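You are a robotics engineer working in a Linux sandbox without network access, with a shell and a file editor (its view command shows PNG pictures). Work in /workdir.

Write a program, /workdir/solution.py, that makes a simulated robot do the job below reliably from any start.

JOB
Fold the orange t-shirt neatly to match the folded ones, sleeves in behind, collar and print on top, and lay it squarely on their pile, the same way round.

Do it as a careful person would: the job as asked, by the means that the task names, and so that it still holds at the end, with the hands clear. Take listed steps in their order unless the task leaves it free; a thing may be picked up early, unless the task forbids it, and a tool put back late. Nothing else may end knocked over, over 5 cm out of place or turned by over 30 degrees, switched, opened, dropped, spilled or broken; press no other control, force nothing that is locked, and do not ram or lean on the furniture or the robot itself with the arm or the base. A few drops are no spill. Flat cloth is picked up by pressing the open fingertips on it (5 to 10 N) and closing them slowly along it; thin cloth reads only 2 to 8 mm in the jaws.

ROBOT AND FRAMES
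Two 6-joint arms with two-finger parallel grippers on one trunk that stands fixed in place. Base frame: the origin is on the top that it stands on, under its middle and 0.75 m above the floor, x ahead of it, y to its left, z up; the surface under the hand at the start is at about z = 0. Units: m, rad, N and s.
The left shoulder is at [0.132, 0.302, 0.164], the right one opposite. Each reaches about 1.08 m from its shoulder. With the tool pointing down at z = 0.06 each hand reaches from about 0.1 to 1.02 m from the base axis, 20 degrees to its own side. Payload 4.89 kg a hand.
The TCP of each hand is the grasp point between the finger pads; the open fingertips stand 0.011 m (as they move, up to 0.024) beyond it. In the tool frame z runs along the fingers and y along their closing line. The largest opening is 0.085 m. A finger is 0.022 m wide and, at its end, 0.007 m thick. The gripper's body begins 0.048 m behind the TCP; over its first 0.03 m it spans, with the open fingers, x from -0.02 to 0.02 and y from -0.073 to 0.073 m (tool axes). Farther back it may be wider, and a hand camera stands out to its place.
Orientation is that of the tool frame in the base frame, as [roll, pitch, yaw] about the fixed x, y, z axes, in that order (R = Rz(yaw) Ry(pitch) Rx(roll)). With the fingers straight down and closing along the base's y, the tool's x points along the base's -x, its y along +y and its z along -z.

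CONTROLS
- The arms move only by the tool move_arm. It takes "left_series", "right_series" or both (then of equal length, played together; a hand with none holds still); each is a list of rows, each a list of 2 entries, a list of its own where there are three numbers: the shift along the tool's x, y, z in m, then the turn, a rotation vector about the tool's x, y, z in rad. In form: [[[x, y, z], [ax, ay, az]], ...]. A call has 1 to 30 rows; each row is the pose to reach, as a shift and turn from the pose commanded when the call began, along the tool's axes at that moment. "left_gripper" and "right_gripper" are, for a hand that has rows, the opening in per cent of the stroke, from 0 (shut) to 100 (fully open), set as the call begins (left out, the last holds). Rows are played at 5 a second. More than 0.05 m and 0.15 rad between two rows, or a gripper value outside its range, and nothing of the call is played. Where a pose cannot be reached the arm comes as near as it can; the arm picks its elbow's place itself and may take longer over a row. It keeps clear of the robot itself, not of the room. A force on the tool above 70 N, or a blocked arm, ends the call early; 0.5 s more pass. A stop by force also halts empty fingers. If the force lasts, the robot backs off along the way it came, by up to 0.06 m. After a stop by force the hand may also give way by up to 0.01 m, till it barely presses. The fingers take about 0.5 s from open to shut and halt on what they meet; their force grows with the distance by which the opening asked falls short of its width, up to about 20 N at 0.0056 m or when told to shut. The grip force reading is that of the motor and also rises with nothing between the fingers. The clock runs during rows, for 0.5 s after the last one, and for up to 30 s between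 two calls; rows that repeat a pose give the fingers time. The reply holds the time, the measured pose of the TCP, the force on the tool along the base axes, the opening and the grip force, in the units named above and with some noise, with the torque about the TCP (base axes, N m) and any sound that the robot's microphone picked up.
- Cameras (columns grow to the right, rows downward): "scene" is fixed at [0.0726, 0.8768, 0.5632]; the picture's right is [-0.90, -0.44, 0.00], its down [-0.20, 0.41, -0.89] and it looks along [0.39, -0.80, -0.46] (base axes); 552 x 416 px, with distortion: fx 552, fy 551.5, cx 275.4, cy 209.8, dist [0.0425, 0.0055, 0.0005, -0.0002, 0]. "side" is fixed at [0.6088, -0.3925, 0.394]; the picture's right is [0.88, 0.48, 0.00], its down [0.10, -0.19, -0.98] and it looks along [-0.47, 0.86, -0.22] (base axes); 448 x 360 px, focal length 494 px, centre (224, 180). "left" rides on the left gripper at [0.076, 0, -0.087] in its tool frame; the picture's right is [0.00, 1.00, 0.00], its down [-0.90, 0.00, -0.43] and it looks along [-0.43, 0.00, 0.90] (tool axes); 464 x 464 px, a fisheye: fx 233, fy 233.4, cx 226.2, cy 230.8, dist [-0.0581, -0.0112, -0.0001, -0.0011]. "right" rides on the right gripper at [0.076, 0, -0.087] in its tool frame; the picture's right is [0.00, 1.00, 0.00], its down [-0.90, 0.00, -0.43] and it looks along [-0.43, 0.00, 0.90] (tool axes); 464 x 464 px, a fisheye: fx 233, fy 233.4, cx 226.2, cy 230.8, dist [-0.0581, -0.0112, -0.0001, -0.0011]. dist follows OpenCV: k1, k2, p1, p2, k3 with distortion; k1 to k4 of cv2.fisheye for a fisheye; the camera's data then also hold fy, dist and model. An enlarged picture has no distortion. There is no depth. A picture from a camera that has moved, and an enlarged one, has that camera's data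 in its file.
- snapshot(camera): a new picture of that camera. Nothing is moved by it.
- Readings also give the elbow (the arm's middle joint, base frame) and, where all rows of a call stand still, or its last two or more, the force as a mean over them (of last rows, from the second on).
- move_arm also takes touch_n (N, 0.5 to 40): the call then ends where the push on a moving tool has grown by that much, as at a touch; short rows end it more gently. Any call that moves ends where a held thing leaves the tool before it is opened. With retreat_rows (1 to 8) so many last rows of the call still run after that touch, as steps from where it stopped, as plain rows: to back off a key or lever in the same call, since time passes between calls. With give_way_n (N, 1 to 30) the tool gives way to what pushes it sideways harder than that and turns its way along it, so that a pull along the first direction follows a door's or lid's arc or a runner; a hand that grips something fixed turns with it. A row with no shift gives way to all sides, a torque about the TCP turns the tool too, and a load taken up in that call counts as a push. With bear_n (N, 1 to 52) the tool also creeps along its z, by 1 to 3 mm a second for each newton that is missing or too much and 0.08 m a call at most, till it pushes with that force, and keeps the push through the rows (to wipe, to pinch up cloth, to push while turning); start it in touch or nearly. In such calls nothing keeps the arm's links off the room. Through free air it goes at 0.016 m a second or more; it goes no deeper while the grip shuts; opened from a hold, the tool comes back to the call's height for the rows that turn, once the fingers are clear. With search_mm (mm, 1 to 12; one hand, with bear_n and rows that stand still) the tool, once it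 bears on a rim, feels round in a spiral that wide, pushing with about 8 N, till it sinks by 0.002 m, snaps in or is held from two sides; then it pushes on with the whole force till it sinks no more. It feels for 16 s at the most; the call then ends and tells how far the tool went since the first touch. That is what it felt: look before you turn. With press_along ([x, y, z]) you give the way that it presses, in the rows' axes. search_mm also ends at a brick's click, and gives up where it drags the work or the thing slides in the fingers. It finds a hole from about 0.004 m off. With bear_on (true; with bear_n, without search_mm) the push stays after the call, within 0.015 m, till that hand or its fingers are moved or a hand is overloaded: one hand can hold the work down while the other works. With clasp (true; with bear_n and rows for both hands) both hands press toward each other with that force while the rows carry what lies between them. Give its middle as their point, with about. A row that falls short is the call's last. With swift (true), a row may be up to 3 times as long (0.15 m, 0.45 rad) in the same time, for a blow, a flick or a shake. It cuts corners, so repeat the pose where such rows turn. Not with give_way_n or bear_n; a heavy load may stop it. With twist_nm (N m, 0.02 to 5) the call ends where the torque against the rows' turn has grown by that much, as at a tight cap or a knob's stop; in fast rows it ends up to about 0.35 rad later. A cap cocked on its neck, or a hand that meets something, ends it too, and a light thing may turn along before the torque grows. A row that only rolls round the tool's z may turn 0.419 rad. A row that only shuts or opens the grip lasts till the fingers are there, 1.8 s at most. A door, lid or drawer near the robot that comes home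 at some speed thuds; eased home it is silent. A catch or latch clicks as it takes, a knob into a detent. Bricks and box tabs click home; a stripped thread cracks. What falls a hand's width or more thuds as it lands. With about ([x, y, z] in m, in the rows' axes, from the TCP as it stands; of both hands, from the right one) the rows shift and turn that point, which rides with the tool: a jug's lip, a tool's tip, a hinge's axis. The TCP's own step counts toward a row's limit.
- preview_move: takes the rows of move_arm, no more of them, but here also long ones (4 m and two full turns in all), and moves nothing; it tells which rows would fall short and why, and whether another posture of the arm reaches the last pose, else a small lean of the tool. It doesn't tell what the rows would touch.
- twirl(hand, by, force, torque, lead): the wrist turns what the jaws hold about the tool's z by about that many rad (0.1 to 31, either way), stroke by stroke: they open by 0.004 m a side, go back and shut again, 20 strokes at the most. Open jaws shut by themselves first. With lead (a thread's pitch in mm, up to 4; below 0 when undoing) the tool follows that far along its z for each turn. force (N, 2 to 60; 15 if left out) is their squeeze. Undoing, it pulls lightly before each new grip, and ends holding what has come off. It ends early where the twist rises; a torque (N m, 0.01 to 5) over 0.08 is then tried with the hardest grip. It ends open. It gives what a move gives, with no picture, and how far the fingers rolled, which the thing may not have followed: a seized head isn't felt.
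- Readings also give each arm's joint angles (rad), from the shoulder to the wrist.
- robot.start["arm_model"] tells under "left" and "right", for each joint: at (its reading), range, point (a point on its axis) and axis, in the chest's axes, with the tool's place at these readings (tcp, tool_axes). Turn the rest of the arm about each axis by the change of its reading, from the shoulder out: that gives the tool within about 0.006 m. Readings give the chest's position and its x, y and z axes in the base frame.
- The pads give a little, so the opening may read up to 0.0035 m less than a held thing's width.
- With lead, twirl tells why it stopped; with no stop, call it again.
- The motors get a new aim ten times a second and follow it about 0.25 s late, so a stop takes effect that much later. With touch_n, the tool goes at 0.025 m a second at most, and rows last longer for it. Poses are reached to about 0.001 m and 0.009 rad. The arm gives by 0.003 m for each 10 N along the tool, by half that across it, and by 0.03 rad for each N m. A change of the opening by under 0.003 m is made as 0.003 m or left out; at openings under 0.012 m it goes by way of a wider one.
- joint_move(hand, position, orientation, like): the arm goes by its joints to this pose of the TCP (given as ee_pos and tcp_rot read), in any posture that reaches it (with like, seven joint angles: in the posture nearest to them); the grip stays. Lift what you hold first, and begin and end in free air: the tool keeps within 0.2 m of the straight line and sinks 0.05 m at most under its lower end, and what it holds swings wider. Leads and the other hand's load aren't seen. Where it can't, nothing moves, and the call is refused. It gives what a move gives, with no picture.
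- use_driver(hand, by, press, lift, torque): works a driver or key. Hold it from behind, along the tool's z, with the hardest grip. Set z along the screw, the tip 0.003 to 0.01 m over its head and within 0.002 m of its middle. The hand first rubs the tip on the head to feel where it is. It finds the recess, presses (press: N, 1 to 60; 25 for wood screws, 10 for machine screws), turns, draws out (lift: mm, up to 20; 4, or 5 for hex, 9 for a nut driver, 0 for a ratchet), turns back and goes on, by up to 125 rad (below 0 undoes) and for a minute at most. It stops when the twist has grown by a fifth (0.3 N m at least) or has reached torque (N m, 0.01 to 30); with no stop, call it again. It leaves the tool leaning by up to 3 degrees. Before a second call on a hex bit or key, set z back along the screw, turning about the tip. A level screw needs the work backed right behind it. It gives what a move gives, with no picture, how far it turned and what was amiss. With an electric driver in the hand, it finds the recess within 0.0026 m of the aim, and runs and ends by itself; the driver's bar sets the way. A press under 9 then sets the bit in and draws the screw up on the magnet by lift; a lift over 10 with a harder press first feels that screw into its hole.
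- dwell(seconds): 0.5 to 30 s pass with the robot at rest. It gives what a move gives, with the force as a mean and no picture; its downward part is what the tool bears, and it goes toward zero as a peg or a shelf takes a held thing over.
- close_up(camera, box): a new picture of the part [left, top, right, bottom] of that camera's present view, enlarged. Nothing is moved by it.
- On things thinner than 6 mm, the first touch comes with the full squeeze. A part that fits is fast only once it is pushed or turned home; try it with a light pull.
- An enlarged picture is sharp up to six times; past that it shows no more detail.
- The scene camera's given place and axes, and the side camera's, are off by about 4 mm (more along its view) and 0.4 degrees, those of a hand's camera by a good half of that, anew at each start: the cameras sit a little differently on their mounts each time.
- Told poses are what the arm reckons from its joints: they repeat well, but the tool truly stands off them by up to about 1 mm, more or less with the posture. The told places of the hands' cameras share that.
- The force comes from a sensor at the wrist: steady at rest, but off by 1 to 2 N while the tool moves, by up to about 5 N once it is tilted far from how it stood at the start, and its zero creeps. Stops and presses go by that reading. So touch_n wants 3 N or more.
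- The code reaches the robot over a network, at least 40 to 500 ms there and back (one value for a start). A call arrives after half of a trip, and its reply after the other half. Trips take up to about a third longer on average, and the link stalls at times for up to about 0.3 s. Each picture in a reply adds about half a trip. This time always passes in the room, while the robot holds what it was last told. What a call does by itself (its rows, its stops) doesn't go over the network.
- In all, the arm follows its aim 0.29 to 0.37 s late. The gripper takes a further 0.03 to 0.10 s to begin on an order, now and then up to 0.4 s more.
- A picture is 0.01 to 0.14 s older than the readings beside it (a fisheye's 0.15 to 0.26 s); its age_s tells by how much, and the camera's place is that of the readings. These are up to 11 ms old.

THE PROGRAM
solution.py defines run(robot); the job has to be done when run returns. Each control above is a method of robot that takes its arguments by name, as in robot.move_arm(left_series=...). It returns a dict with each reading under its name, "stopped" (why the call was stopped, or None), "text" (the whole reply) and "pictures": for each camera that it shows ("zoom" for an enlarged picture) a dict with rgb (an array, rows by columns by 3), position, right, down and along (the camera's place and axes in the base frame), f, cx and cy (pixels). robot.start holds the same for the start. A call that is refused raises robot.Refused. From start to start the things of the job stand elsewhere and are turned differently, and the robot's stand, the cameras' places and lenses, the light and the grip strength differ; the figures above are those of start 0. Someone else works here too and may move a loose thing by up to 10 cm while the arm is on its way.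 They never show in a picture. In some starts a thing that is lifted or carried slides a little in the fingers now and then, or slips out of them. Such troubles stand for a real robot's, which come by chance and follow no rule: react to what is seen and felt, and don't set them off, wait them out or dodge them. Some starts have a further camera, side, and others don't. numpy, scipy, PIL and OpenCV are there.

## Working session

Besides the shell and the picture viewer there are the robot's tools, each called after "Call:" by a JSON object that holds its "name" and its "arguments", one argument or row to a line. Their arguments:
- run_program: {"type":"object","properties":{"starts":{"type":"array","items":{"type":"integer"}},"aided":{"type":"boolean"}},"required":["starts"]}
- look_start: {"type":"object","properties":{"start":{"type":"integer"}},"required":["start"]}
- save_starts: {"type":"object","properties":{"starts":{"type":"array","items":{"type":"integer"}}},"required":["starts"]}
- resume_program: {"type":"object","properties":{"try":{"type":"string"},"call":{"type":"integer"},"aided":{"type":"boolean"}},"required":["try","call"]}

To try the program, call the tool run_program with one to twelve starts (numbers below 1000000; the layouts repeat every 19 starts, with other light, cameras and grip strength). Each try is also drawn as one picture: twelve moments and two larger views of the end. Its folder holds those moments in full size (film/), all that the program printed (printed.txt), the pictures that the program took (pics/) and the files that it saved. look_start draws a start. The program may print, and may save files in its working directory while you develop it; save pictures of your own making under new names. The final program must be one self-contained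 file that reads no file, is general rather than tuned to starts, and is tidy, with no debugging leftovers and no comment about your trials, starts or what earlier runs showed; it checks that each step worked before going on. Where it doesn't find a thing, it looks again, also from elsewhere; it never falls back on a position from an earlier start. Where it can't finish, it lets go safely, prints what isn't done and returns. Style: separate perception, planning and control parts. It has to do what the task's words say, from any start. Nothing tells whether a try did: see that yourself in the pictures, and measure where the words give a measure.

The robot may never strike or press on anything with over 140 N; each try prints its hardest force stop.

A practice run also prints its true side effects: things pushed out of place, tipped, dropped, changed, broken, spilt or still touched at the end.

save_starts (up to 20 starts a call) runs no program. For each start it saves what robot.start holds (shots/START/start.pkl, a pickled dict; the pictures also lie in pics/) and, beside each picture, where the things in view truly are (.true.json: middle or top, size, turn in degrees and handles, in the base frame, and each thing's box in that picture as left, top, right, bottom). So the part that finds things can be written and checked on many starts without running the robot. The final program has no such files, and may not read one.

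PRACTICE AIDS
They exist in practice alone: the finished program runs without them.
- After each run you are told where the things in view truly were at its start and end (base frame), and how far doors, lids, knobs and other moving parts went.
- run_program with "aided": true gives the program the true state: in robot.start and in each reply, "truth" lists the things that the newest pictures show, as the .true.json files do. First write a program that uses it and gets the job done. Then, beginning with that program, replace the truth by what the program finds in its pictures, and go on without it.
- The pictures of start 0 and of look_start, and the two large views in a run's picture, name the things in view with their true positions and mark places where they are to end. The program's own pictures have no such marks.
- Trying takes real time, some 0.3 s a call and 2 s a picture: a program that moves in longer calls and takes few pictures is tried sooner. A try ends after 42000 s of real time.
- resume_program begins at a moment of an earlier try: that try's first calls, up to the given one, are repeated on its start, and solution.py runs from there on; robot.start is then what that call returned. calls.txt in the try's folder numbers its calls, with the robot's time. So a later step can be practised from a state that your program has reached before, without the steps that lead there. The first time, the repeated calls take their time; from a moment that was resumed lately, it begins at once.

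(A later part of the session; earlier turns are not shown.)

```bash
cd /workdir; cat src/2_planning.py
```

```text
# ======================================================================================================
# Planning
# ======================================================================================================

LEAST_GAP, WANTED_GAP = 0.006, 0.04
ROW_SHIFT, ROW_TURN = 0.046, 0.145
TRAVEL_HEIGHT, STANDBY_HEIGHT, PINCH_HEIGHT = 0.16, 0.42, 0.026
LEANS = 0.1 * np.array([pair for pair in itertools.product(range(-5, 6), repeat=2) if np.hypot(*pair) < 5.2])
TRAILER = 0.135


@dataclass
class Room:
    """The table, the pile and a map of the distance from other things."""

    table: Table
    pile: Packet
    clutter: np.ndarray

    def free(self, points):
        """How far these places on the table are from the robot's feet and from other things."""
        post = [post_gap(np.insert(points, 2, z, axis=-1)) for z in (0.0, 0.095)]
        feet = [length(points - SHOULDER[hand][:2]) - BALL_RADII[0] for hand in HANDS]
        return np.min(post + feet + [sample(self.clutter, points)], axis=0)

    def off_pile(self, points):
        return box_distance(self.pile.frame.to_local(points), self.pile.size)


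@dataclass
class Move:
    """What is to be done with the cloth. Each option has one track of poses for every place to be pinched."""

    options: list
    opening: float
    stretch: bool = False
    undo_on_slip: bool = False


@dataclass
class Carry:
    """A move given to the hands. Their paths run from above the cloth onto it, and end with two poses off it."""

    paths: dict
    standby: dict
    cost: float
    gap: float


def grid(along, across):
    return np.array(list(itertools.product(along, across)), float)


def search(cost, guesses, spread, rounds=7, count=150):
    """The cheapest of many candidates that are scattered ever more closely round the best ones so far."""
    random, best = np.random.default_rng(0), np.asarray(guesses, float)
    for scale in np.geomspace(1.0, 0.12, rounds):
        parents = best[random.integers(len(best), size=count)]
        candidates = np.concatenate([best, parents + scale * np.asarray(spread) * random.normal(size=parents.shape)])
        costs = cost(candidates)
        best = candidates[np.argsort(costs)[:8]]
    return best[0], costs.min()


def subdivide(knots, rows=1):
    """Poses between these knots, at most so many rows of a call apart."""
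    knots = np.asarray(knots, float)
    steps = np.diff(knots, axis=0)
    sizes = np.maximum(length(steps[..., :3]) / ROW_SHIFT, (np.abs(steps[..., 3]) + length(steps[..., 4:])) / ROW_TURN)
    counts = np.ceil(sizes.reshape(len(steps), -1).max(-1) / rows + 1e-9).astype(int)
    return np.concatenate([knots[:1]] + [np.linspace(a, b, n + 1)[1:] for a, b, n in zip(knots, knots[1:], counts)])


def lifted(pose, height):
    return np.array([*pose[:2], max(pose[2], height), *pose[3:]])


def swing_to(hand, place):
    return heading(place - SHOULDER[hand][:2])


# ---------------------------------------- Room for the arms -------------------------------------------

def crowding(gap):
    return 300 * shortfall(gap, WANTED_GAP) ** 2 + 1e4 * shortfall(gap, WANTED_GAP / 2) ** 2


def arm_gap(hand, poses, table):
    """An arm's balls, and its least gap to the post, the window, its own links and its joints' limits."""
    balls, slack = arm_balls(hand, poses)
    arm = balls[..., ARM_BALLS, :]
    around = (np.minimum(post_gap(arm), table.window_gap(arm)) - BALL_RADII[ARM_BALLS]).min(-1)
    own = ball_gap(balls[..., WRIST_BALLS, :], BALL_RADII[WRIST_BALLS], balls[..., NEAR_BALLS, :], BERTH_RADII[NEAR_BALLS])
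    return balls, np.min([slack, around, own], axis=0)


def arms_apart(balls, other_balls):
    return ball_gap(balls, BERTH_RADII, other_balls, BERTH_RADII)


def both_gaps(poses, table):
    """The gaps of each arm and between them, for poses whose last axis but one runs over the hands."""
    (left, left_gap), (right, right_gap) = (arm_gap(hand, poses[..., i, :], table) for i, hand in enumerate(HANDS))
    return np.array([left_gap, right_gap, arms_apart(left, right)])


def plan_transit(start, goal, table):
    """Paths for both empty hands that stay above the cloth and clear of everything."""
    start, goal = (np.array([poses[hand] for hand in HANDS]) for poses in (start, {**start, **goal}))
    first, last = (np.array([lifted(pose, TRAVEL_HEIGHT) for pose in poses]) for poses in (start, goal))
    straight = np.linspace(first, last, 4)

    def cost(detours):
        knots = straight + np.pad(detours, ((0, 0), (1, 1), (0, 0), (0, 0)))
        poses = np.concatenate([np.linspace(knots[:, i], knots[:, i + 1], 6, axis=1)[:, 1:] for i in range(3)], axis=1)
        steps = np.diff(knots, axis=1)
        way = (length(steps[..., :3]) + 0.25 * length(steps[..., 3:])).sum((1, 2))
        awkward = 100 * shortfall(knots[..., 2], TRAVEL_HEIGHT) + 10 * shortfall(0.6, length(knots[..., 4:]))
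        return crowding(both_gaps(poses, table)).sum((0, 2)) + 0.5 * way + awkward[:, 1:3].sum((1, 2))

    detour = np.zeros((2, 2, 6))
    wanted = min(both_gaps(np.array([start, goal]), table).min(), WANTED_GAP) - 0.012
    for spread in (0.0, 0.5, 1.0, 1.5):
        if spread:
            detour = search(cost, [detour], spread * np.array([0.08, 0.08, 0.08, 0.3, 0.15, 0.15]), count=60)[0]
        knots = [start, first, *(straight[1:3] + detour), last, goal] if spread else [start, first, last, goal]
        rows = subdivide([knots[0]] + [b for a, b in zip(knots, knots[1:]) if b is goal or np.abs(b - a).max() > 0])
        gap = both_gaps(rows, table).min()
        if gap > wanted:
            break
    if gap < min(wanted, LEAST_GAP):
        raise Trouble("there is no free way for the arms")
    return dict(zip(HANDS, rows.swapaxes(0, 1)))


def camera_of(poses):
    axes = tool_axes(poses)
    return poses[..., :3] + axes @ CAMERA_PLACE, axes


def plan_standby(hand, pose, other_poses, table, watched=None):
    """A pose for the idle hand, out of the other's way and out of its sight of the watched points."""
    other_balls = arm_balls(OTHER[hand], other_poses)[0]

    def cost(poses):
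        balls, gap = arm_gap(hand, poses, table)
        apart = arms_apart(balls[:, None], other_balls).min(-1) - 0.03
        beside = length(poses[:, None, :2] - other_poses[:, :2]).min(-1)
        total = crowding(gap - 0.01) + crowding(apart) + 10 * shortfall(beside, 0.28) ** 2
        if watched is not None:
            total += 10 * hidden(camera_of(other_poses)[0], watched, balls, BALL_RADII + 0.01).mean(-1)
        astray = shortfall(table.inside(poses[:, :2]), -0.15) + shortfall(poses[:, 0], 0.1)
        return total + 5 * astray + 0.2 * length(poses[:, :2] - pose[:2]) + 0.05 * np.abs(poses[:, 3] - pose[3])

    places = [pose[:2]] + [SHOULDER[hand][:2] + 0.4 * unit(angle) for angle in np.linspace(-1.2, 1.2, 7)]
    guesses = [(*place, STANDBY_HEIGHT, pose[3], 0, 0) for place in places]
    return search(cost, guesses, (0.08, 0.08, 0, 0.6, 0, 0), rounds=4, count=60)[0]


def plan_view(places, poses, table, tried=()):
    """The hand that sees all these places best, and poses for it and the other. Tried poses are avoided."""
    points, middle = np.insert(places, 2, 0.0, axis=-1), (places.min(0) + places.max(0)) / 2

    def cost(hand, views):
        (camera, axes), (balls, gap) = camera_of(views), arm_gap(hand, views, table)
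        rays = (points - camera[:, None]) @ axes
        off_axis = np.arccos(rays @ CAMERA_AXIS / length(rays) / length(CAMERA_AXIS))
        cut_off = shortfall(FIELD_OF_VIEW - 0.07, off_axis) + shortfall(0.5, np.arctan2(-rays[..., 0], rays[..., 2]))
        behind = hidden(camera, points, balls[:, :WRIST_BALLS.start], BALL_RADII[:WRIST_BALLS.start] + 0.008)
        behind |= hidden(camera, points, POST_BALLS[::2, :3], POST_BALLS[::2, 3] + 0.008)
        slant = length(camera[:, :2] - middle) / camera[:, 2]
        way = length(views[:, :3] - poses[hand][:3]) + 0.25 * np.abs(views[:, 3] - poses[hand][3])
        repeated = sum(shortfall(length(views[:, :2] - pose[:2]), 0.15) for pose in tried)
        return (crowding(gap - 0.01) + 8 * cut_off.max(-1) + 6 * behind.mean(-1) + 3 * slant ** 2 + 8 * repeated
                + 3 * (camera[:, 2] - 0.4) ** 2 + 10 * shortfall(views[:, 2], 0.26) + 0.15 * way
                + 0.4 * (views[:, 4:] ** 2).sum(-1))

    choices = []
    for hand in HANDS:
        yaws = swing_to(hand, middle) + np.linspace(-2.4, 2.4, 13)
        guesses = [(*(middle + CAMERA_PLACE[0] * unit(yaw)), 0.38, yaw, 0, 0) for yaw in yaws]
        view, total = search(lambda views: cost(hand, views), guesses, (0.06, 0.06, 0.05, 0.3, 0.15, 0.15), count=200)
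        choices.append((total, hand, view))
    _, hand, view = min(choices)
    return hand, {hand: view, OTHER[hand]: plan_standby(OTHER[hand], poses[OTHER[hand]], view[None], table, points)}


class Leaning:
    """The ways in which a hand may lean along a track. At the pinch both fingertips have to touch."""

    def __init__(self, hand, track, table, pinch=None):
        self.poses = np.repeat(track[:, None], len(LEANS), axis=1)
        self.poses[..., 4:] += turned(LEANS, track[:, None, 3])
        self.balls, self.gaps = arm_gap(hand, self.poses, table)
        self.costs = crowding(self.gaps) + (LEANS ** 2).sum(-1) + 10 * shortfall(0.65, length(self.poses[..., 4:]))
        if pinch is None:
            self.costs[0, LEANS.any(-1)] = np.inf
        else:
            self.costs[pinch] += np.where(LEANS[:, 1] == 0, 3 * LEANS[:, 0] ** 2, np.inf)

    def best(self, other_balls=None):
        """The cheapest run of leans beside the other arm: its poses, balls, cost and least gap."""
        apart = np.ones_like(self.gaps) if other_balls is None else arms_apart(self.balls, other_balls[:, None])
        costs, changes = self.costs + crowding(apart), 3 * ((LEANS[:, None] - LEANS) ** 2).sum(-1)
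        totals = [costs[0]]
        for cost in costs[1:]:
            totals.append(cost + (totals[-1] + changes).min(-1))
        picks = [np.argmin(totals[-1])]
        for total in totals[-2::-1]:
            picks.insert(0, np.argmin(total + changes[picks[0]]))
        run = np.arange(len(picks)), picks
        return self.poses[run], self.balls[run], totals[-1].min(), min(self.gaps[run].min(), apart[run].min())


def lean_together(leanings):
    """A carry by one hand or by two that lean in turn to make room for each other."""
    runs = {hand: leaning.best() for hand, leaning in leanings.items()}
    if len(runs) == 2 and arms_apart(runs["left"][1], runs["right"][1]).min() < WANTED_GAP:
        for hand in HANDS * 2:
            runs[hand] = leanings[hand].best(runs[OTHER[hand]][1])
    paths, _, costs, gaps = zip(*runs.values())
    return Carry(dict(zip(runs, paths)), {}, sum(costs), min(gaps))


def with_leaving(track):
    """A track with two more poses that draw the opened fingers forward and up out of the cloth."""
    last = track[-1]
    forward = unit(heading(last - track[-2]))
    out = last + (*(0.02 * forward), 0.04, 0, 0, 0)
    return np.vstack([track, out, lifted(out, out[2] + 0.06) * (1, 1, 1, 1, 0.5, 0.5)])


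def carries_of(tracks, table):
    """Every way to share these tracks among the hands and to turn the hands on them."""
    leanings = {}
    for (index, track), hand in itertools.product(enumerate(tracks), HANDS):
        track = with_leaving(np.vstack([track[0] + (0, 0, 0.09, 0, 0, 0), track]))
        roll = np.mean(swing_to(hand, track[:, :2]) - track[:, 3]) / np.pi
        turns = [(0, 0, 0, np.pi * halves, 0, 0) for halves in (np.floor(roll), np.floor(roll) + 1)]
        leanings[index, hand] = [Leaning(hand, track + turn, table, pinch=1) for turn in turns]
    return [lean_together(dict(zip(hands, choice))) for hands in itertools.permutations(HANDS, len(tracks))
            for choice in itertools.product(*(leanings[key] for key in enumerate(hands)))]


def plan_carry(move, poses, table):
    """The option, the hands and their turns with which a move has the most room."""
    carries = []
    for rank, tracks in enumerate(move.options):
        for carry in carries_of(tracks, table):
            carry.cost += 0.5 * rank + sum(0.03 * abs(path[0, 3] - poses[hand][3]) for hand, path in carry.paths.items())
            carries.append(carry)
        if min(carry.cost for carry in carries) < 0.5 * (rank + 1) + 1:
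            break
    carries = [carry for carry in carries if carry.gap > LEAST_GAP]
    if not carries:
        raise Trouble("the arms have no room to handle the shirt where it lies")
    carry = min(carries, key=lambda carry: carry.cost)
    for hand in set(HANDS) - set(carry.paths):
        carry.standby[hand] = plan_standby(hand, poses[hand], carry.paths[OTHER[hand]][::2], table)
    return carry


def narrowed(paths, apart, table):
    """These paths of both hands, drawn together wherever they are farther apart than given."""
    middle, half = (paths["left"] + paths["right"]) / 2, (paths["left"] - paths["right"]) / 2
    half[:, :2] *= np.minimum(apart / 2 / length(half[:, :2]), 1.0)[:, None]
    return lean_together({hand: Leaning(hand, middle + SIDE[hand] * half, table) for hand in HANDS}).paths


# ---------------------------------------- What the cloth is to do -------------------------------------

def plan_lane(room):
    """Where the shirt is to be spread: a frame at its hem, pointing to its collar and on toward the pile."""
    pile = room.pile.frame
    entry = pile.to_base((0.25, 0.0))

    def cost(lanes):
        def at(along, across):
            return lanes[:, None, :2] + turned(grid(along, across), lanes[:, None, 2])

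        swept = np.hstack([at(np.linspace(0.0, 0.37, 7), np.linspace(-0.21, 0.21, 7)), at((0.44,), np.linspace(-0.14, 0.14, 5))])
        spans = np.hstack([length(at((0.0, 0.2, 0.42), (0.0,)) - SHOULDER[hand][:2]) for hand in HANDS])
        margins = (room.table.inside(at((0.0, 0.4), (-HEM_HALF, HEM_HALF))),
                   room.table.inside(at((0.27, 0.38), (-SLEEVE_END, SLEEVE_END)), sill=0.06),
                   room.free(swept) + 0.01, room.off_pile(swept), spans - 0.2, 0.84 - spans)
        least = np.array([margin.min(-1) for margin in margins])
        cramped = (400 * shortfall(least, 0.05) ** 2 + 5000 * shortfall(least, 0.015) ** 2).sum(0)
        onward = heading(entry - at((0.215,), (0.0,))[:, 0])
        bends = wrap(onward - lanes[:, 2]) ** 2 + wrap(pile.angle + np.pi - onward) ** 2
        return cramped + 0.4 * bends - 2.5 * np.minimum(np.abs(np.cos(lanes[:, 2])), 0.6)

    def folding_cost(lane):
        moves = [plan_half_fold(grid((0.42,), (SHOULDER_PINCH, -SHOULDER_PINCH)), lane)] + [
            plan_side_fold([(0.012, side * HEM_HALF), (SLEEVE_MIDDLE, side * SLEEVE_END)], lane, side, room.table) for side in (1, -1)]
        return sum(min(carry.cost for tracks in move.options[:2] for carry in carries_of(tracks, room.table)) for move in moves)

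    places = grid(np.arange(0.1, 0.75, 0.03), np.arange(-0.5, 0.5, 0.03))
    found = [search(cost, np.insert(places, 2, angle, axis=1), (0.02, 0.02, 0.03)) for angle in np.radians(np.arange(-180, 180, 10))]
    lanes = [(total, Frame(lane[:2], lane[2])) for lane, total in sorted(found, key=lambda pair: pair[1])[:8]]
    return min(lanes, key=lambda pair: pair[0] + 0.6 * folding_cost(pair[1]))[1]


def plan_draw_out(heap, lane, depth):
    """Lift the heap by its middle and drag it along the lane, with the side of its cuff to the right."""
    middle, cuff = find_cuff(heap)
    turn = wrap(lane.angle - cuff + 0.84)
    way = [lane.pose(along, 0.0, z, QUARTER) for along, z in ((0.11, 0.36), (0.1, 0.29), (0.38, 0.06))]
    yaws = lane.angle + QUARTER - np.array([turn, turn - np.copysign(2 * np.pi, turn)])
    return Move([[subdivide([(*middle, depth, yaw, 0, 0), (*middle, 0.22, yaw, 0, 0), *way], rows=2)] for yaw in yaws], STROKE)


def pair_tracks(left, right, lane, way, yaw):
    """Tracks for two pinches that are lifted and then carried abreast in the lane. Each knot of the way has
    the place of their middle, along and across, their height and their distance from it."""
    start, half = Frame((left + right) / 2, heading(right - left) + QUARTER), length(right - left) / 2
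    angle = start.angle + wrap(lane.angle - start.angle)
    knots = [(*start.to_base((along, 0.0)), z, start.angle, half, 0) for along, z in ((0.0, PINCH_HEIGHT), (0.03, 0.11))]
    knots += [(*lane.to_base((along, across)), z, angle, apart, 0) for along, across, z, apart in way]
    x, y, z, angle, half, zero = subdivide(knots, rows=2).T
    return [np.stack([x - side * half * np.sin(angle), y + side * half * np.cos(angle), z, angle + yaw, zero, zero], -1)
            for side in (1, -1)]


def plan_corner_lift(corners, cloth, lane):
    """Lift the cloth by two corners, stretch it, and drag it along the lane so that its other side is up."""
    left, right = (corner + 0.018 * unit(heading(cloth.centre - corner)) for corner in corners)
    way = ((0.12, 0.48, length(right - left) / 2 + 0.015), (0.12, 0.48, 0.21), (0.0, 0.46, 0.21), (0.02, 0.41, 0.21),
           (0.22, 0.2, 0.19), (0.36, 0.06, 0.15))
    ways = [[(along, skew * (0.26 - along), z, half) for along, z, half in way] for skew in (0.0, 0.25, -0.25)]
    return Move([pair_tracks(left, right, lane, way, QUARTER) for way in ways], 0.05, stretch=True)


def plan_hem_lift(hem, lane):
    """Lift the shirt by the ends of its hem till it hangs free, and lay it down along the lane."""
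    frame, half = Frame(hem.mean(0), heading(hem[1] - hem[0]) + QUARTER), length(hem[1] - hem[0]) / 2
    left, right = frame.to_base(grid((0.008,), (half - 0.018, 0.018 - half)))
    way = ((0.3, 0.42), (0.37, 0.57), (0.43, 0.56), (0.408, 0.44), (0.048, 0.06), (0.008, 0.032))
    return Move([pair_tracks(left, right, lane, [(along, 0.0, z, HEM_HALF - 0.018) for along, z in way], 0.0)], 0.04)


def fold_track(first, last, yaw, rise, landing, rows):
    """An arc from one place to another on which the wrist comes to lead the fingers."""
    turn = np.linspace(0, np.pi, rows + 1)[:, None]
    share = (1 - np.cos(turn)) / 2
    z = PINCH_HEIGHT + share * (landing - PINCH_HEIGHT) + rise * np.sin(turn)
    return np.hstack([first + share * (last - first), z, yaw + 0 * z, 0.47 * turn / np.pi * unit(heading(last - first))])


def plan_side_fold(edges, frame, side, table):
    """Fold one side over its fold line by these places on its edge, given in the shirt's frame."""
    choices = []
    for along, across in edges:
        flap = side * across - 0.011 - FOLD_LINE
        first, last = frame.to_base([(along, side * (FOLD_LINE + flap)), (along, side * (FOLD_LINE - flap))])
        yaws = (0.0, QUARTER) if table.inside(first) > 0.015 else (QUARTER,)
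        choices.append([fold_track(first, last, frame.angle + yaw, 0.8 * max(flap, 0.02), 0.036, 10) for yaw in yaws])
    return Move(list(itertools.product(*choices)), 0.035)


def plan_half_fold(shoulders, frame):
    """Bring the shoulders, given in the shirt's frame, over onto the hem."""
    ends = [frame.to_base([(along - 0.008, across), (BODY_LENGTH + 0.003 - along, across)]) for along, across in shoulders]
    return Move([[fold_track(first, last, frame.angle + yaw, 0.17, 0.045, 18) for (first, last), yaw in zip(ends, yaws)]
                 for yaws in QUARTER + grid(*[(0.0, 0.35, -0.35)] * 2)], 0.04, undo_on_slip=True)


def tow_course(packet, room):
    """Places and headings for a hand that draws the packet by its fold onto the pile, as one draws a trailer."""
    pile = room.pile
    first, start = packet.frame.angle + np.pi, packet.frame.to_base((0.008 - packet.size[0] / 2, 0.0))
    last, goal = first + wrap(pile.frame.angle - packet.frame.angle), pile.frame.to_base((0.02 - pile.size[0] / 2, 0.0))
    shares, body = np.linspace(0, 1, 31), grid((-0.02, -0.11, -0.21), (-0.09, 0.09))

    def course(numbers):
        angles = np.interp(shares, np.linspace(0, 1, len(numbers) + 1), [first, *numbers[1:], last])
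        rolled = np.cumsum(unit((angles[1:] + angles[:-1]) / 2), axis=0) * numbers[0] / (len(shares) - 1)
        return start + np.vstack([(0, 0), rolled]) + TRAILER * (unit(angles) - unit(first)), angles

    def faults(numbers):
        places, angles = course(numbers)
        outline, remaining = places[:, None] + turned(body, angles[:, None]), numbers[0] * (1 - shares)
        lined_up = np.interp(remaining, (0.1, 0.22, 0.36), (1.0, 0.5, 0.0))
        margins = (room.free(outline) - 0.015, room.table.inside(outline) - 0.01, room.free(places)[:, None] - 0.1,
                   room.off_pile(outline) * np.interp(remaining, (0.35, 0.45), (0.0, 1.0))[:, None])
        return np.concatenate([500 * (places[-1] - goal), 2 * np.diff(angles) / np.sqrt(numbers[0]), [numbers[0]],
                               5 * lined_up * (angles - last), *(25 * shortfall(margin, 0.0).ravel() for margin in margins)])

    across = first + wrap(heading(pile.frame.to_base((0.3, 0.0)) - start) - first)
    guess = [length(goal - start) + 0.15, *np.interp(np.arange(1, 10), (0, 3, 6, 10), (first, across, last, last))]
    return course(optimize.least_squares(faults, guess, bounds=([0.1] + [-np.inf] * 9, np.inf), max_nfev=60).x)


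def plan_tow(packet, room):
    places, angles = tow_course(packet, room)
    way = np.concatenate([[0], np.cumsum(length(np.diff(places, axis=0)))])
    steps = np.linspace(0, way[-1], round(way[-1] / 0.03) + 1)
    x, y, yaw = (np.interp(steps, way, values) for values in (*places.T, angles + QUARTER))
    z = np.interp(way[-1] - steps, (0.0, 0.04, 0.12, 0.24, 0.33), (0.085, 0.105, 0.12, 0.115, 0.075))
    return Move([[np.stack([x, y, np.minimum(z, PINCH_HEIGHT + 0.7 * steps), yaw, 0 * z, 0 * z], axis=-1)]], 0.05)
```

```bash
cd /workdir; cat src/3_control.py; cat dev/v1.py; cat dev/wrap.py
```

```text
# ======================================================================================================
# Control
# ======================================================================================================

EMPTY, PINCH_FORCE, TAUT_FORCE, RELEASE_OPENING = 0.0008, 6.0, 3.0, 0.022
SLIPPED, TOUCHED = "left the tool", "as much as was asked"


def part(paths, rows):
    return {hand: path[rows] for hand, path in paths.items()}


def raised(poses, by):
    return {hand: pose + (0, 0, by, 0, 0, 0) for hand, pose in poses.items()}


class Arms:
    """Both arms and their grippers, moved through poses in the base frame."""

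    def __init__(self, robot):
        self.robot, self.reading = robot, robot.start
        self.poses = {hand: self.measured(hand) for hand in HANDS}

    def measured(self, hand):
        axes = Rotation.from_euler("xyz", self.reading[f"{hand}_tcp_rot"]).as_matrix()
        lean = np.arccos(np.clip(-axes[2, 2], -1, 1)) * unit(heading(-axes[:, 2]))
        upright = FINGERS_DOWN @ tool_axes(np.array([0, 0, 0, 0, *lean])).T @ axes
        joints = self.reading[f"{hand}_joint angles"]
        roughly = SIDE[hand] * (joints[6] - joints[0])
        return np.array([*self.reading[f"{hand}_ee_pos"], roughly + wrap(heading(-upright[:, 0]) - roughly), *lean])

    def opening(self, hand):
        return self.reading[f"{hand}_opening"]

    def push(self, hand):
        return self.reading[f"{hand}_force"][2]

    def view(self, hand, level):
        picture = self.robot.snapshot(camera=hand)["pictures"][hand]
        return View(picture, [arm_balls(arm, self.poses[arm], self.opening(arm))[0] for arm in HANDS], level)

    def play(self, paths, opening, manner):
        """One call through as many of these rows as it takes. Returns how many were played."""
        series = {}
        for hand, rows in paths.items():
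            axes = tool_axes(self.poses[hand])
            turns = Rotation.from_matrix(axes.T @ tool_axes(rows)).as_rotvec()
            series[hand] = np.stack([(rows[:, :3] - self.poses[hand][:3]) @ axes, turns], axis=1)
        jumps = np.max([length(np.diff(rows[:, 1], axis=0)) for rows in series.values()], axis=0) > 0.149
        count = min(1 + np.argmax([*jumps, True]), 30)
        call = {f"{hand}_series": rows[:count].tolist() for hand, rows in series.items()}
        if opening is not None:
            call |= {f"{hand}_gripper": 100 * opening / STROKE for hand in paths}
        self.reading = self.robot.move_arm(**call, **manner)
        measured = {hand: self.measured(hand) for hand in paths}
        if self.reading["stopped"]:
            count = 1 + np.argmin(sum(length(paths[hand][:count] - measured[hand]) for hand in paths))
        for hand, rows in paths.items():
            pose, error = rows[count - 1].copy(), measured[hand] - rows[count - 1]
            if self.reading["stopped"] or "bear_n" in manner or length(error[:3]) > 0.004:
                pose[:3] = measured[hand][:3]
            if length(error[3:]) > 0.02:
                pose[3:] = measured[hand][3:]
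            self.poses[hand] = pose
        if self.reading["stopped"] and not any(reason in self.reading["stopped"] for reason in (SLIPPED, TOUCHED)):
            raise Trouble("a hand was stopped on its way")
        return count

    def follow(self, paths, opening=None, **manner):
        """Moves the hands through their knots. Returns None, or what is left of the paths after a stop."""
        hands, knots = list(paths), np.stack([np.atleast_2d(path) for path in paths.values()], axis=1)
        while len(knots):
            knots = subdivide([[self.poses[hand] for hand in hands], *knots])[1:]
            count = self.play(dict(zip(hands, knots.swapaxes(0, 1))), opening, manner)
            if self.reading["stopped"]:
                return dict(zip(hands, knots[min(count, len(knots) - 1):].swapaxes(0, 1)))
            knots, opening = knots[count:], None
        return None

    def hold(self, hands, opening=None, **manner):
        self.follow({hand: self.poses[hand] for hand in hands}, opening, **manner)

    def travel(self, goal, table, opening):
        """Takes the empty hands to these poses and lets them come to rest."""
        for _ in range(2):
            paths = plan_transit(self.poses, goal, table)
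            self.follow({hand: np.vstack([path[1:], path[-1]]) for hand, path in paths.items()}, opening)
            if all(length(self.poses[hand][:3] - pose[:3]) < 0.02 for hand, pose in goal.items()):
                return
            for hand in HANDS:
                away = unit(heading(self.poses[hand] - self.poses[OTHER[hand]]))
                self.follow({hand: self.poses[hand] + (*(0.04 * away), 0.02, 0, 0, 0)})
        raise Trouble("a hand could not get to its place")

    def pinch(self, poses, opening, force):
        """Presses the open fingertips on flat cloth and closes them along it."""
        unloaded = {hand: self.push(hand) for hand in poses}
        heights = {hand: fingertip_reach(opening, length(pose[4:])) + 0.002 for hand, pose in poses.items()}
        self.follow({hand: [(*pose[:2], heights[hand] + above, *pose[3:]) for above in (0.012, 0.0)]
                     for hand, pose in poses.items()}, opening)
        light = [hand for hand in poses if self.push(hand) - unloaded[hand] < force / 2]
        if light:
            self.hold(light, bear_n=force)
        self.follow(raised({hand: self.poses[hand] for hand in poses}, 0.002), 0.0)

    def grasp(self, poses, opening):
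        """Takes the cloth at these poses, a heap as it stands and flat cloth by pinching."""
        empty = poses
        for attempt in range(3):
            if attempt:
                self.follow(raised(empty, 0.02), opening)
            if min(pose[2] for pose in poses.values()) > 2 * PINCH_HEIGHT:
                self.follow(raised(empty, -0.025 * attempt))
                self.hold(empty, 0.0)
            else:
                self.pinch(empty, opening, PINCH_FORCE + 2 * attempt)
            empty = {hand: pose for hand, pose in poses.items() if self.opening(hand) < EMPTY}
            if not empty:
                return
        self.hold(poses, opening)
        self.follow(raised(poses, 0.09))
        raise Trouble("the fingers came up empty")

    def convey(self, paths, give_up=False):
        """Carries the cloth along these paths. Returns whether every hand has kept it."""
        rest, kept = self.follow(paths), True
        while rest is not None:
            if give_up:
                return False
            rest, kept = self.follow(rest), False
        return kept and all(self.opening(hand) > EMPTY for hand in paths)

    def stretch(self, paths, table):
        """Lifts the cloth and draws the hands apart till it is taut. Returns the rest of the paths for that width."""
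        apart = length((paths["left"] - paths["right"])[:, :2])
        top, widest = np.argmax(paths["left"][:, 2]), np.argmax(apart > apart.max() - 1e-6)
        if self.convey(part(paths, slice(top + 1))) and widest > top:
            self.follow(part(paths, slice(top + 1, widest + 1)), touch_n=TAUT_FORCE)
        taut = length((self.poses["left"] - self.poses["right"])[:2])
        return narrowed(part(paths, slice(max(top, widest), None)), max(taut - 0.02, 0.16), table)

    def carry(self, carry, move, table):
        """Takes the cloth, carries it and lets it go. Returns whether it stayed in the fingers."""
        self.grasp(part(carry.paths, 1), move.opening)
        paths = part(carry.paths, slice(2, None))
        if move.stretch:
            paths = self.stretch(paths, table)
        kept = self.convey(part(paths, slice(-2)), give_up=move.undo_on_slip)
        if move.undo_on_slip and not kept:
            hand, path = next(iter(carry.paths.items()))
            reached = np.argmin(length(path[1:-2, :3] - self.poses[hand][:3])) + 1
            paths = {hand: with_leaving(np.vstack([self.poses[hand], path[max(reached - 1, 1):0:-1] + (0, 0, 0.004, 0, 0, 0)]))
                     for hand, path in carry.paths.items()}
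            self.convey(part(paths, slice(-2)))
        self.hold(paths, max(move.opening - 0.018, RELEASE_OPENING))
        self.follow(part(paths, slice(-2, None)))
        return kept

    def let_go(self):
        """Lowers whatever the hands hold onto the table, opens them and lifts them clear."""
        holding = [hand for hand in HANDS if EMPTY < self.opening(hand) < 0.02]
        if holding:
            self.follow({hand: self.poses[hand] * (1, 1, 0, 1, 1, 1) + (0, 0, 0.07, 0, 0, 0) for hand in holding})
            self.hold(holding, 0.05)
        self.follow({hand: lifted(pose, TRAVEL_HEIGHT) for hand, pose in self.poses.items()})


# ======================================================================================================
# The job
# ======================================================================================================

LOOKOUTS = {"left": [(0.36, 0.36, 0.42, 0, 0, 0)], "right": [(0.3, 0.04, 0.42, 0, 0, 0)]}
LOOKOUT_BEHIND = {"right": [(0.22, -0.12, 0.45, 0, 0.09, 0), (0.1, -0.16, 0.46, 0, 0.26, 0)]}
LOOKING_OPENING = 0.05


class Job:
    """The steps of the job. Each looks first, and the next look checks what it did."""

    def __init__(self, robot):
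        self.arms = Arms(robot)
        self.table = self.room = self.lane = self.shirt = None
        self.trust_next_look = False

    def look(self, places, level, tried=()):
        hand, poses = plan_view(places, self.arms.poses, self.table, tried)
        self.arms.travel(poses, self.table, LOOKING_OPENING)
        return self.arms.view(hand, level), poses[hand]

    def find(self, places, level, without=None):
        """The cloth nearest to these places. Where it is missing or partly hidden, it looks from elsewhere."""
        found, tried = [], []
        for _ in range(3):
            view, pose = self.look(places, level, tried)
            middle, tried = places.mean(0), tried + [pose]
            cloths = [cloth for cloth in find_cloths(view, self.table, without) if length(cloth.centre - middle) < 0.35]
            if not cloths:
                places = middle + 1.4 * (places - middle)
                continue
            found.append(min(cloths, key=lambda cloth: length(cloth.centre - middle)))
            if found[-1].unseen < 0.02:
                break
            places = found[-1].surroundings(0.05)
        if not found:
            raise Trouble("the cloth is nowhere to be seen")
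        return min(found, key=lambda cloth: cloth.unseen)

    def find_shirt(self, places, level=FLAT_LEVEL):
        self.shirt = self.find(places, level, self.room.pile)
        return self.shirt

    def find_pile(self):
        for margin in (0.03, 0.1):
            pile = fit_packet(self.find(self.room.pile.corners(margin), PILE_LEVEL))
            if pile is not None:
                self.room.pile = pile
                return
        raise Trouble("the pile could not be made out")

    def overview(self):
        views = []
        for lookouts in (LOOKOUTS, LOOKOUT_BEHIND):
            self.arms.follow({hand: knots + knots[-1:] for hand, knots in lookouts.items()}, STROKE)
            views += [self.arms.view(hand, 0.0) for hand in lookouts]
        return views

    def survey(self):
        """Finds the table, the pile, the shirt and what else lies about, and picks the lane."""
        views = self.overview()
        self.table = find_table(views)
        glimpses = sorted((cloth for view in views for cloth in find_cloths(view, self.table)), key=lambda cloth: cloth.unseen)
        around = [place for place in 0.4 * unit(np.arange(8) * np.pi / 4) if self.table.inside(place) > 0]
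        spots = [cloth.surroundings(0.02) for cloth in glimpses] + [place + grid(*[(-0.2, 0.2)] * 2) for place in around]
        pile, known = None, []
        for spot in spots:
            if (pile is None or self.shirt is None) and all(length(spot.mean(0) - cloth.centre) > 0.12 for cloth in known):
                with contextlib.suppress(Trouble):
                    known.append(self.find(spot, PILE_LEVEL))
                    packet = fit_packet(known[-1])
                    pile, self.shirt = pile or packet, self.shirt or (None if packet else known[-1])
        if pile is None or self.shirt is None:
            raise Trouble("the pile was not found" if pile is None else "the shirt was not found")
        self.room = Room(self.table, pile, distance_from(find_clutter(views, self.table, glimpses)))
        self.lane = plan_lane(self.room)

    def perform(self, move, level=FLAT_LEVEL):
        """Makes a move, unless the shirt turns out to have been shifted. Returns whether it went as planned."""
        carry = plan_carry(move, self.arms.poses, self.table)
        self.arms.travel(part(carry.paths, 0) | carry.standby, self.table, move.opening)
        hand, path = next(iter(carry.paths.items()))
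        if not self.trust_next_look and has_moved(self.shirt, self.arms.view(hand, level), self.table, path[1, :2]):
            self.trust_next_look = True
            raise Moved("the shirt was shifted")
        self.trust_next_look = False
        return self.arms.carry(carry, move, self.table)

    def spreading_move(self, cloth):
        if cloth.span < 0.26:
            return plan_draw_out(cloth, self.lane, 0.09), HEAP_LEVEL
        hem = find_hem(cloth)
        if hem is not None:
            return plan_hem_lift(hem, self.lane), FLAT_LEVEL
        corners = [cloth.farthest(self.lane.angle + np.pi - side * QUARTER / 2) for side in (1, -1)]
        return plan_corner_lift(corners, cloth, self.lane), FLAT_LEVEL

    def spread(self):
        """Works the shirt till it lies flat and face down. Returns its frame."""
        whole_lane = self.lane.to_base(grid((-0.02, 0.15, 0.32), (-0.23, 0.23)).tolist() + [(0.46, -0.15), (0.46, 0.15)])
        for _ in range(8):
            frame, misfit = fit_shirt(self.shirt)
            if misfit < 0.015 and not self.shirt.shows_print:
                return frame
            try:
                self.perform(*self.spreading_move(self.shirt))
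                self.find_shirt(whole_lane)
            except Moved:
                self.find_shirt(self.shirt.surroundings(0.08), HEAP_LEVEL if self.shirt.span < 0.26 else FLAT_LEVEL)
        raise Trouble("the shirt could not be spread flat")

    def fold_sides(self, frame):
        """Folds both sides and their sleeves onto the back. Returns the shirt's frame."""
        for side, folded in ((1, (1,)), (-1, (1, -1))):
            edges = side_edges(self.shirt, frame, side)
            for _ in range(4):
                with contextlib.suppress(Moved):
                    self.perform(plan_side_fold(edges, frame, side, self.table))
                frame, misfit = fit_shirt(self.find_shirt(self.shirt.surroundings(0.02)), frame, folded)
                edges = overhangs(self.shirt, frame, side)
                if not edges:
                    break
            if misfit > 0.03:
                raise Trouble("the sides could not be folded in")
        return frame

    def fold_in_half(self, frame):
        """Folds the upper half over the lower one. Returns the packet."""
        for _ in range(3):
            places = self.shirt.surroundings(0.03)
            with contextlib.suppress(Moved):
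                if self.perform(plan_half_fold(shoulder_edges(self.shirt, frame), frame)):
                    places = frame.to_base(grid((-0.04, 0.26), (-0.12, 0.12)))
            packet = fit_packet(self.find_shirt(places, PACKET_LEVEL))
            if packet is not None:
                return packet
            frame, misfit = fit_shirt(self.shirt, frame, (1, -1))
            if misfit > 0.025:
                break
        raise Trouble("the shirt could not be folded in half")

    def stack(self, packet):
        """Draws the packet onto the pile and checks that it lies squarely on it."""
        self.find_pile()
        self.perform(plan_tow(packet, self.room), PACKET_LEVEL)
        pile = self.room.pile
        top = fit_packet(self.find(pile.corners(0.04), STACKED_LEVEL))
        if top is None or box_distance(pile.frame.to_local(top.corners()), pile.size).max() > 0.03:
            raise Trouble("the shirt does not lie squarely on the pile")


def run(robot):
    job = Job(robot)
    try:
        job.survey()
        job.stack(job.fold_in_half(job.fold_sides(job.spread())))
    except (Trouble, robot.Refused) as trouble:
        job.arms.let_go()
        print(f"Not done: {trouble}.")

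_S=int(_os.getcwd().split('start')[-1]); _K=(_S//19)%3
def plan_tow(packet, room):
    _p('STEP plan_tow variant','ABC'[_K])
    places, angles = tow_course(packet, room)
    way = np.concatenate([[0], np.cumsum(length(np.diff(places, axis=0)))])
    steps = np.linspace(0, way[-1], round(way[-1] / 0.03) + 1)
    x, y, yaw = (np.interp(steps, way, values) for values in (*places.T, angles + QUARTER))
    prof=[((0.0, 0.1, 0.17, 0.23, 0.3), (0.078, 0.078, 0.108, 0.108, 0.04)),((0.0,0.21,0.27),(0.078,0.082,0.04)),((0,0.03,0.2,0.24),(0.08,0.1,0.29,0.325))][_K]
    z = np.minimum(np.interp(way[-1] - steps, *prof), PINCH_HEIGHT + (0.7,0.7,2.5)[_K] * steps)
    lean = np.minimum(steps/0.1,1)[:,None]*(0.3 if _K<2 else np.interp(way[-1]-steps,(0,0.15),(0.3,0))[:,None])*unit(yaw-QUARTER)
    m=Move([[np.stack([x, y, z, yaw, *lean.T], axis=-1)]], 0.04); _split[0]=('tow',int(np.argmax(way[-1]-steps<0.29))-1); return m
_tc=tow_course
def tow_course(packet,room):
    return _tc(Packet(packet.frame,packet.size+(0.006,0)),room)
_split=[None]
_phl=plan_hem_lift
def plan_hem_lift(*a):
    m=_phl(*a); z=m.options[0][0][:,2]; _split[0]=('hem',int(np.flatnonzero(z>0.555)[-1])); return m
_cv=Arms.convey
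def _convey(self,paths,give_up=False):
    s,_split[0]=_split[0],None
    if s is None: return _cv(self,paths,give_up)
    k=_cv(self,part(paths,slice(s[1])))
    if s[0]=='hem' and _S%2:
        rows={h:[self.poses[h]+(0,0,dz,0,0,0) for dz in (-0.05,0.03,-0.05,0.03,0,0,0)] for h in paths}; _p('SHAKE'); self.play({h:np.array(r) for h,r in rows.items()},None,{'swift':True})
    for cam in (['scene']+(['side'] if 'side' in self.robot.start['pictures'] else []) if s[0]=='hem' else list(paths)):
        r=self.robot.snapshot(camera=cam); cv2.imwrite('x_%s_%s.png'%(s[0],cam),r['pictures'][cam]['rgb'][:,:,::-1])
    _p('AT',s[0]); _tr()
    return _cv(self,part(paths,slice(s[1],None))) and k
Arms.convey=_convey


# ---- development wrapper ----
import os as _os, sys as _sys, time as _time, pickle as _pickle, traceback as _tb, functools as _ft
_log=None; _n=[0]; _truth=[None]; _marks=[]; _imgs=[]; _job=[None]; _t=[0.0]
def _p(*a): print(*a,file=_log,flush=True)
def _r(x,n=3): return np.round(np.asarray(x,float),n).tolist()
class _Proxy:
    def __init__(s,r): s._r=r; s.start=r.start; s.Refused=r.Refused
    def __getattr__(s,name):
        f=getattr(s._r,name)
        def g(**k):
            t=_time.time(); _n[0]+=1
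            try: r=f(**k)
            except Exception as e: _p('#%d REFUSED'%_n[0],name,e); raise
            if r.get('truth') is not None: _truth[0]=r['truth']
            if 't' in r: _t[0]=r['t']
            if name=='move_arm':
                hs=[h for h in HANDS if h+'_series' in k]
                extra=[l[:260] for l in r['text'].split('\n') if not l.startswith(('t:','left_','right_','chest')) and 'joints allow' not in l and not l.startswith(('stops so far','hardest press')) and l!=r['stopped']]
                _p('  #%d t=%.1f (%.0fs) n=%d'%(_n[0],r['t'],_time.time()-t,len(k[hs[0]+'_series'])),*['%s=%s'%(a,v if isinstance(v,bool) else round(v,1)) for a,v in k.items() if 'series' not in a and a!='right_gripper' or a=='right_gripper' and len(hs)==1],
                   *['%s %s o=%.4f F=%s'%(h[0],_r(r[h+'_ee_pos']),r[h+'_opening'],r[h+'_force']) for h in hs],'STOP '+r['stopped'][:110] if r['stopped'] else '',*['NOTE '+e for e in extra if e.strip()])
            return r
        return g
def _tr():
    for t in _truth[0] or []:
        if t['name']=='orange t-shirt': _p('TRUTH c',t['centre'],'own',t.get('own_corners'),'neck',t.get('neck'),'open',t.get('lies_open'),'top',t.get('top_z'))
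        elif 'folded' in t['name']: _p('PILE',{k:v for k,v in t.items() if k in('centre','top_z','turn','neck','corners')})
def _px(p): return tuple(int(round(v)) for v in (np.asarray(p)-MAP_CORNER)/CELL)
def _save():
    if not _imgs: return
    im,c,label,k=_imgs[-1]; im=im.transpose(1,0,2)[::-1,::-1]; x,y=_px(c); R,C=MAP_CELLS-1-x,MAP_CELLS-1-y; r=160
    im=np.pad(im,((r,r),(r,r),(0,0)))[R:R+2*r,C:C+2*r].copy(); cv2.putText(im,'%s #%d'%(label,k),(3,14),0,0.5,(0,255,255),1)
    cv2.imwrite('v%02d.png'%len(_imgs),im)
def _mark(P,col,rad=1):
    if _imgs:
        for p in np.atleast_2d(P): cv2.circle(_imgs[-1][0],_px(p),rad,col,-1)
        _save()
def _wrap(owner,name,after=None,before=None):
    f=getattr(owner,name) if not isinstance(owner,dict) else owner[name]
    @_ft.wraps(f)
    def g(*a,**k):
        if before: before(*a,**k)
        t=_time.process_time()
        try: r=f(*a,**k)
        except Trouble as e: _p('TROUBLE in',name,':',e); raise
        if after: after(r,_time.process_time()-t,*a,**k)
        return r
    if isinstance(owner,dict): owner[name]=g
    else: setattr(owner,name,g)
_G=globals(); _views={}
def _after_cloths(r,dt,view,*a,**k):
    for c in r: _views[id(c)]=view
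    while len(_views)>12: _views.pop(next(iter(_views)))
def _after_find(c,dt,*a,**k):
    v=_views[id(c)]; im=v.rgb[:,:,::-1].astype(np.uint8).copy(); im[~v.seen]=im[~v.seen]//2+np.uint8([60,0,0])
    for p in c.outline[::3]: im[_px(p)[::-1]]=(0,255,0)
    _imgs.append((im,c.centre,_os.getcwd().split('start')[-1],_n[0])); _save()
    _p('FOUND v%02d #%d c=%s area=%.3f span=%.3f unseen=%.2f white=%d'%(len(_imgs),_n[0],_r(c.centre),c.area,c.span,c.unseen,len(c.white))); _tr()
    j=_job[0]
    if j.room is not None: _pickle.dump((j.table.edges,j.room.pile.frame.origin,j.room.pile.frame.angle,j.room.pile.size,np.minimum(j.room.clutter,9).astype(np.float16),j.lane.origin,j.lane.angle),open('room.pkl','wb'))
def _after_fit(r,dt,cloth,guess=None,folded=()):
    _p('FIT',folded,_r(r[0].origin),round(np.degrees(r[0].angle),1),'misfit %.3f'%r[1])
    if r[1]<0.05: _mark(r[0].to_base(shirt_outline(folded)),(255,255,0),0)
def _after_packet(r,dt,*a,**k):
    _p('PACKET',r and (_r(r.frame.origin),round(float(np.degrees(r.frame.angle)),1),_r(r.size)))
    if r: _mark(r.corners(),(255,255,0),2)
def _after_carry(c,dt,*a):
    _p('CARRY cost %.1f gap %.3f cpu %.1f'%(c.cost,c.gap,dt),*['%s %s yaw %.0f lean %s'%(h[0],_r(p[1,:2]),np.degrees(p[1,3]),_r(p[1,4:],2)) for h,p in c.paths.items()])
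    for h,p in c.paths.items(): _mark(p[1,:2],(255,0,255) if h=='left' else (255,0,0),3)
_wrap(_G,'find_cloths',_after_cloths); _wrap(Job,'find',_after_find); _wrap(_G,'fit_shirt',_after_fit); _wrap(_G,'fit_packet',_after_packet); _wrap(_G,'plan_carry',_after_carry)
_wrap(_G,'find_table',lambda r,dt,*a:_p('TABLE',['%.0f:%.3f%s'%(np.degrees(heading(n)),d,'w'*w) for n,d,w in r.edges]))
_wrap(_G,'plan_lane',lambda r,dt,*a:_p('LANE',_r(r.origin),round(np.degrees(r.angle))))
_wrap(_G,'plan_view',lambda r,dt,*a:_p('  view',r[0],_r(r[1][r[0]],2),'cpu %.1f'%dt))
_wrap(_G,'plan_transit',lambda r,dt,*a:dt>0.3 and _p('  transit cpu %.1f'%dt))
_wrap(_G,'has_moved',lambda r,dt,*a:r and _p('MOVED?'))
for _name in [k for k in list(_G) if k.startswith('plan_') and k not in('plan_carry','plan_view','plan_transit','plan_lane','plan_standby')]:
    _wrap(_G,_name,before=(lambda nm:lambda *a,**k:_job[0].lane and _p('STEP',nm,'after #%d t=%.0f'%(_n[0],_t[0])))(_name))
for _name in('grasp','travel','convey'): _wrap(Arms,_name)
_init=Job.__init__
def _newinit(s,r): _init(s,r); _job[0]=s
Job.__init__=_newinit
def _restore(job,path):
    e,o,a,sz,cl,lo,la=_pickle.load(open(path,'rb')); job.table=Table(e); job.room=Room(job.table,Packet(Frame(o,a),sz),cl.astype(np.float32)); job.lane=Frame(lo,la)
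_run=run
def run(robot):
    global _log
    _log=open('log.txt','w'); t=_time.time(); _p(_time.ctime())
    try: (_G.get('_resume') or _run)(_Proxy(robot))
    except Exception: _p(_tb.format_exc()); print('CRASH')
    print('%.0f s real, t=%.0f'%(_time.time()-t,_t[0]))
```

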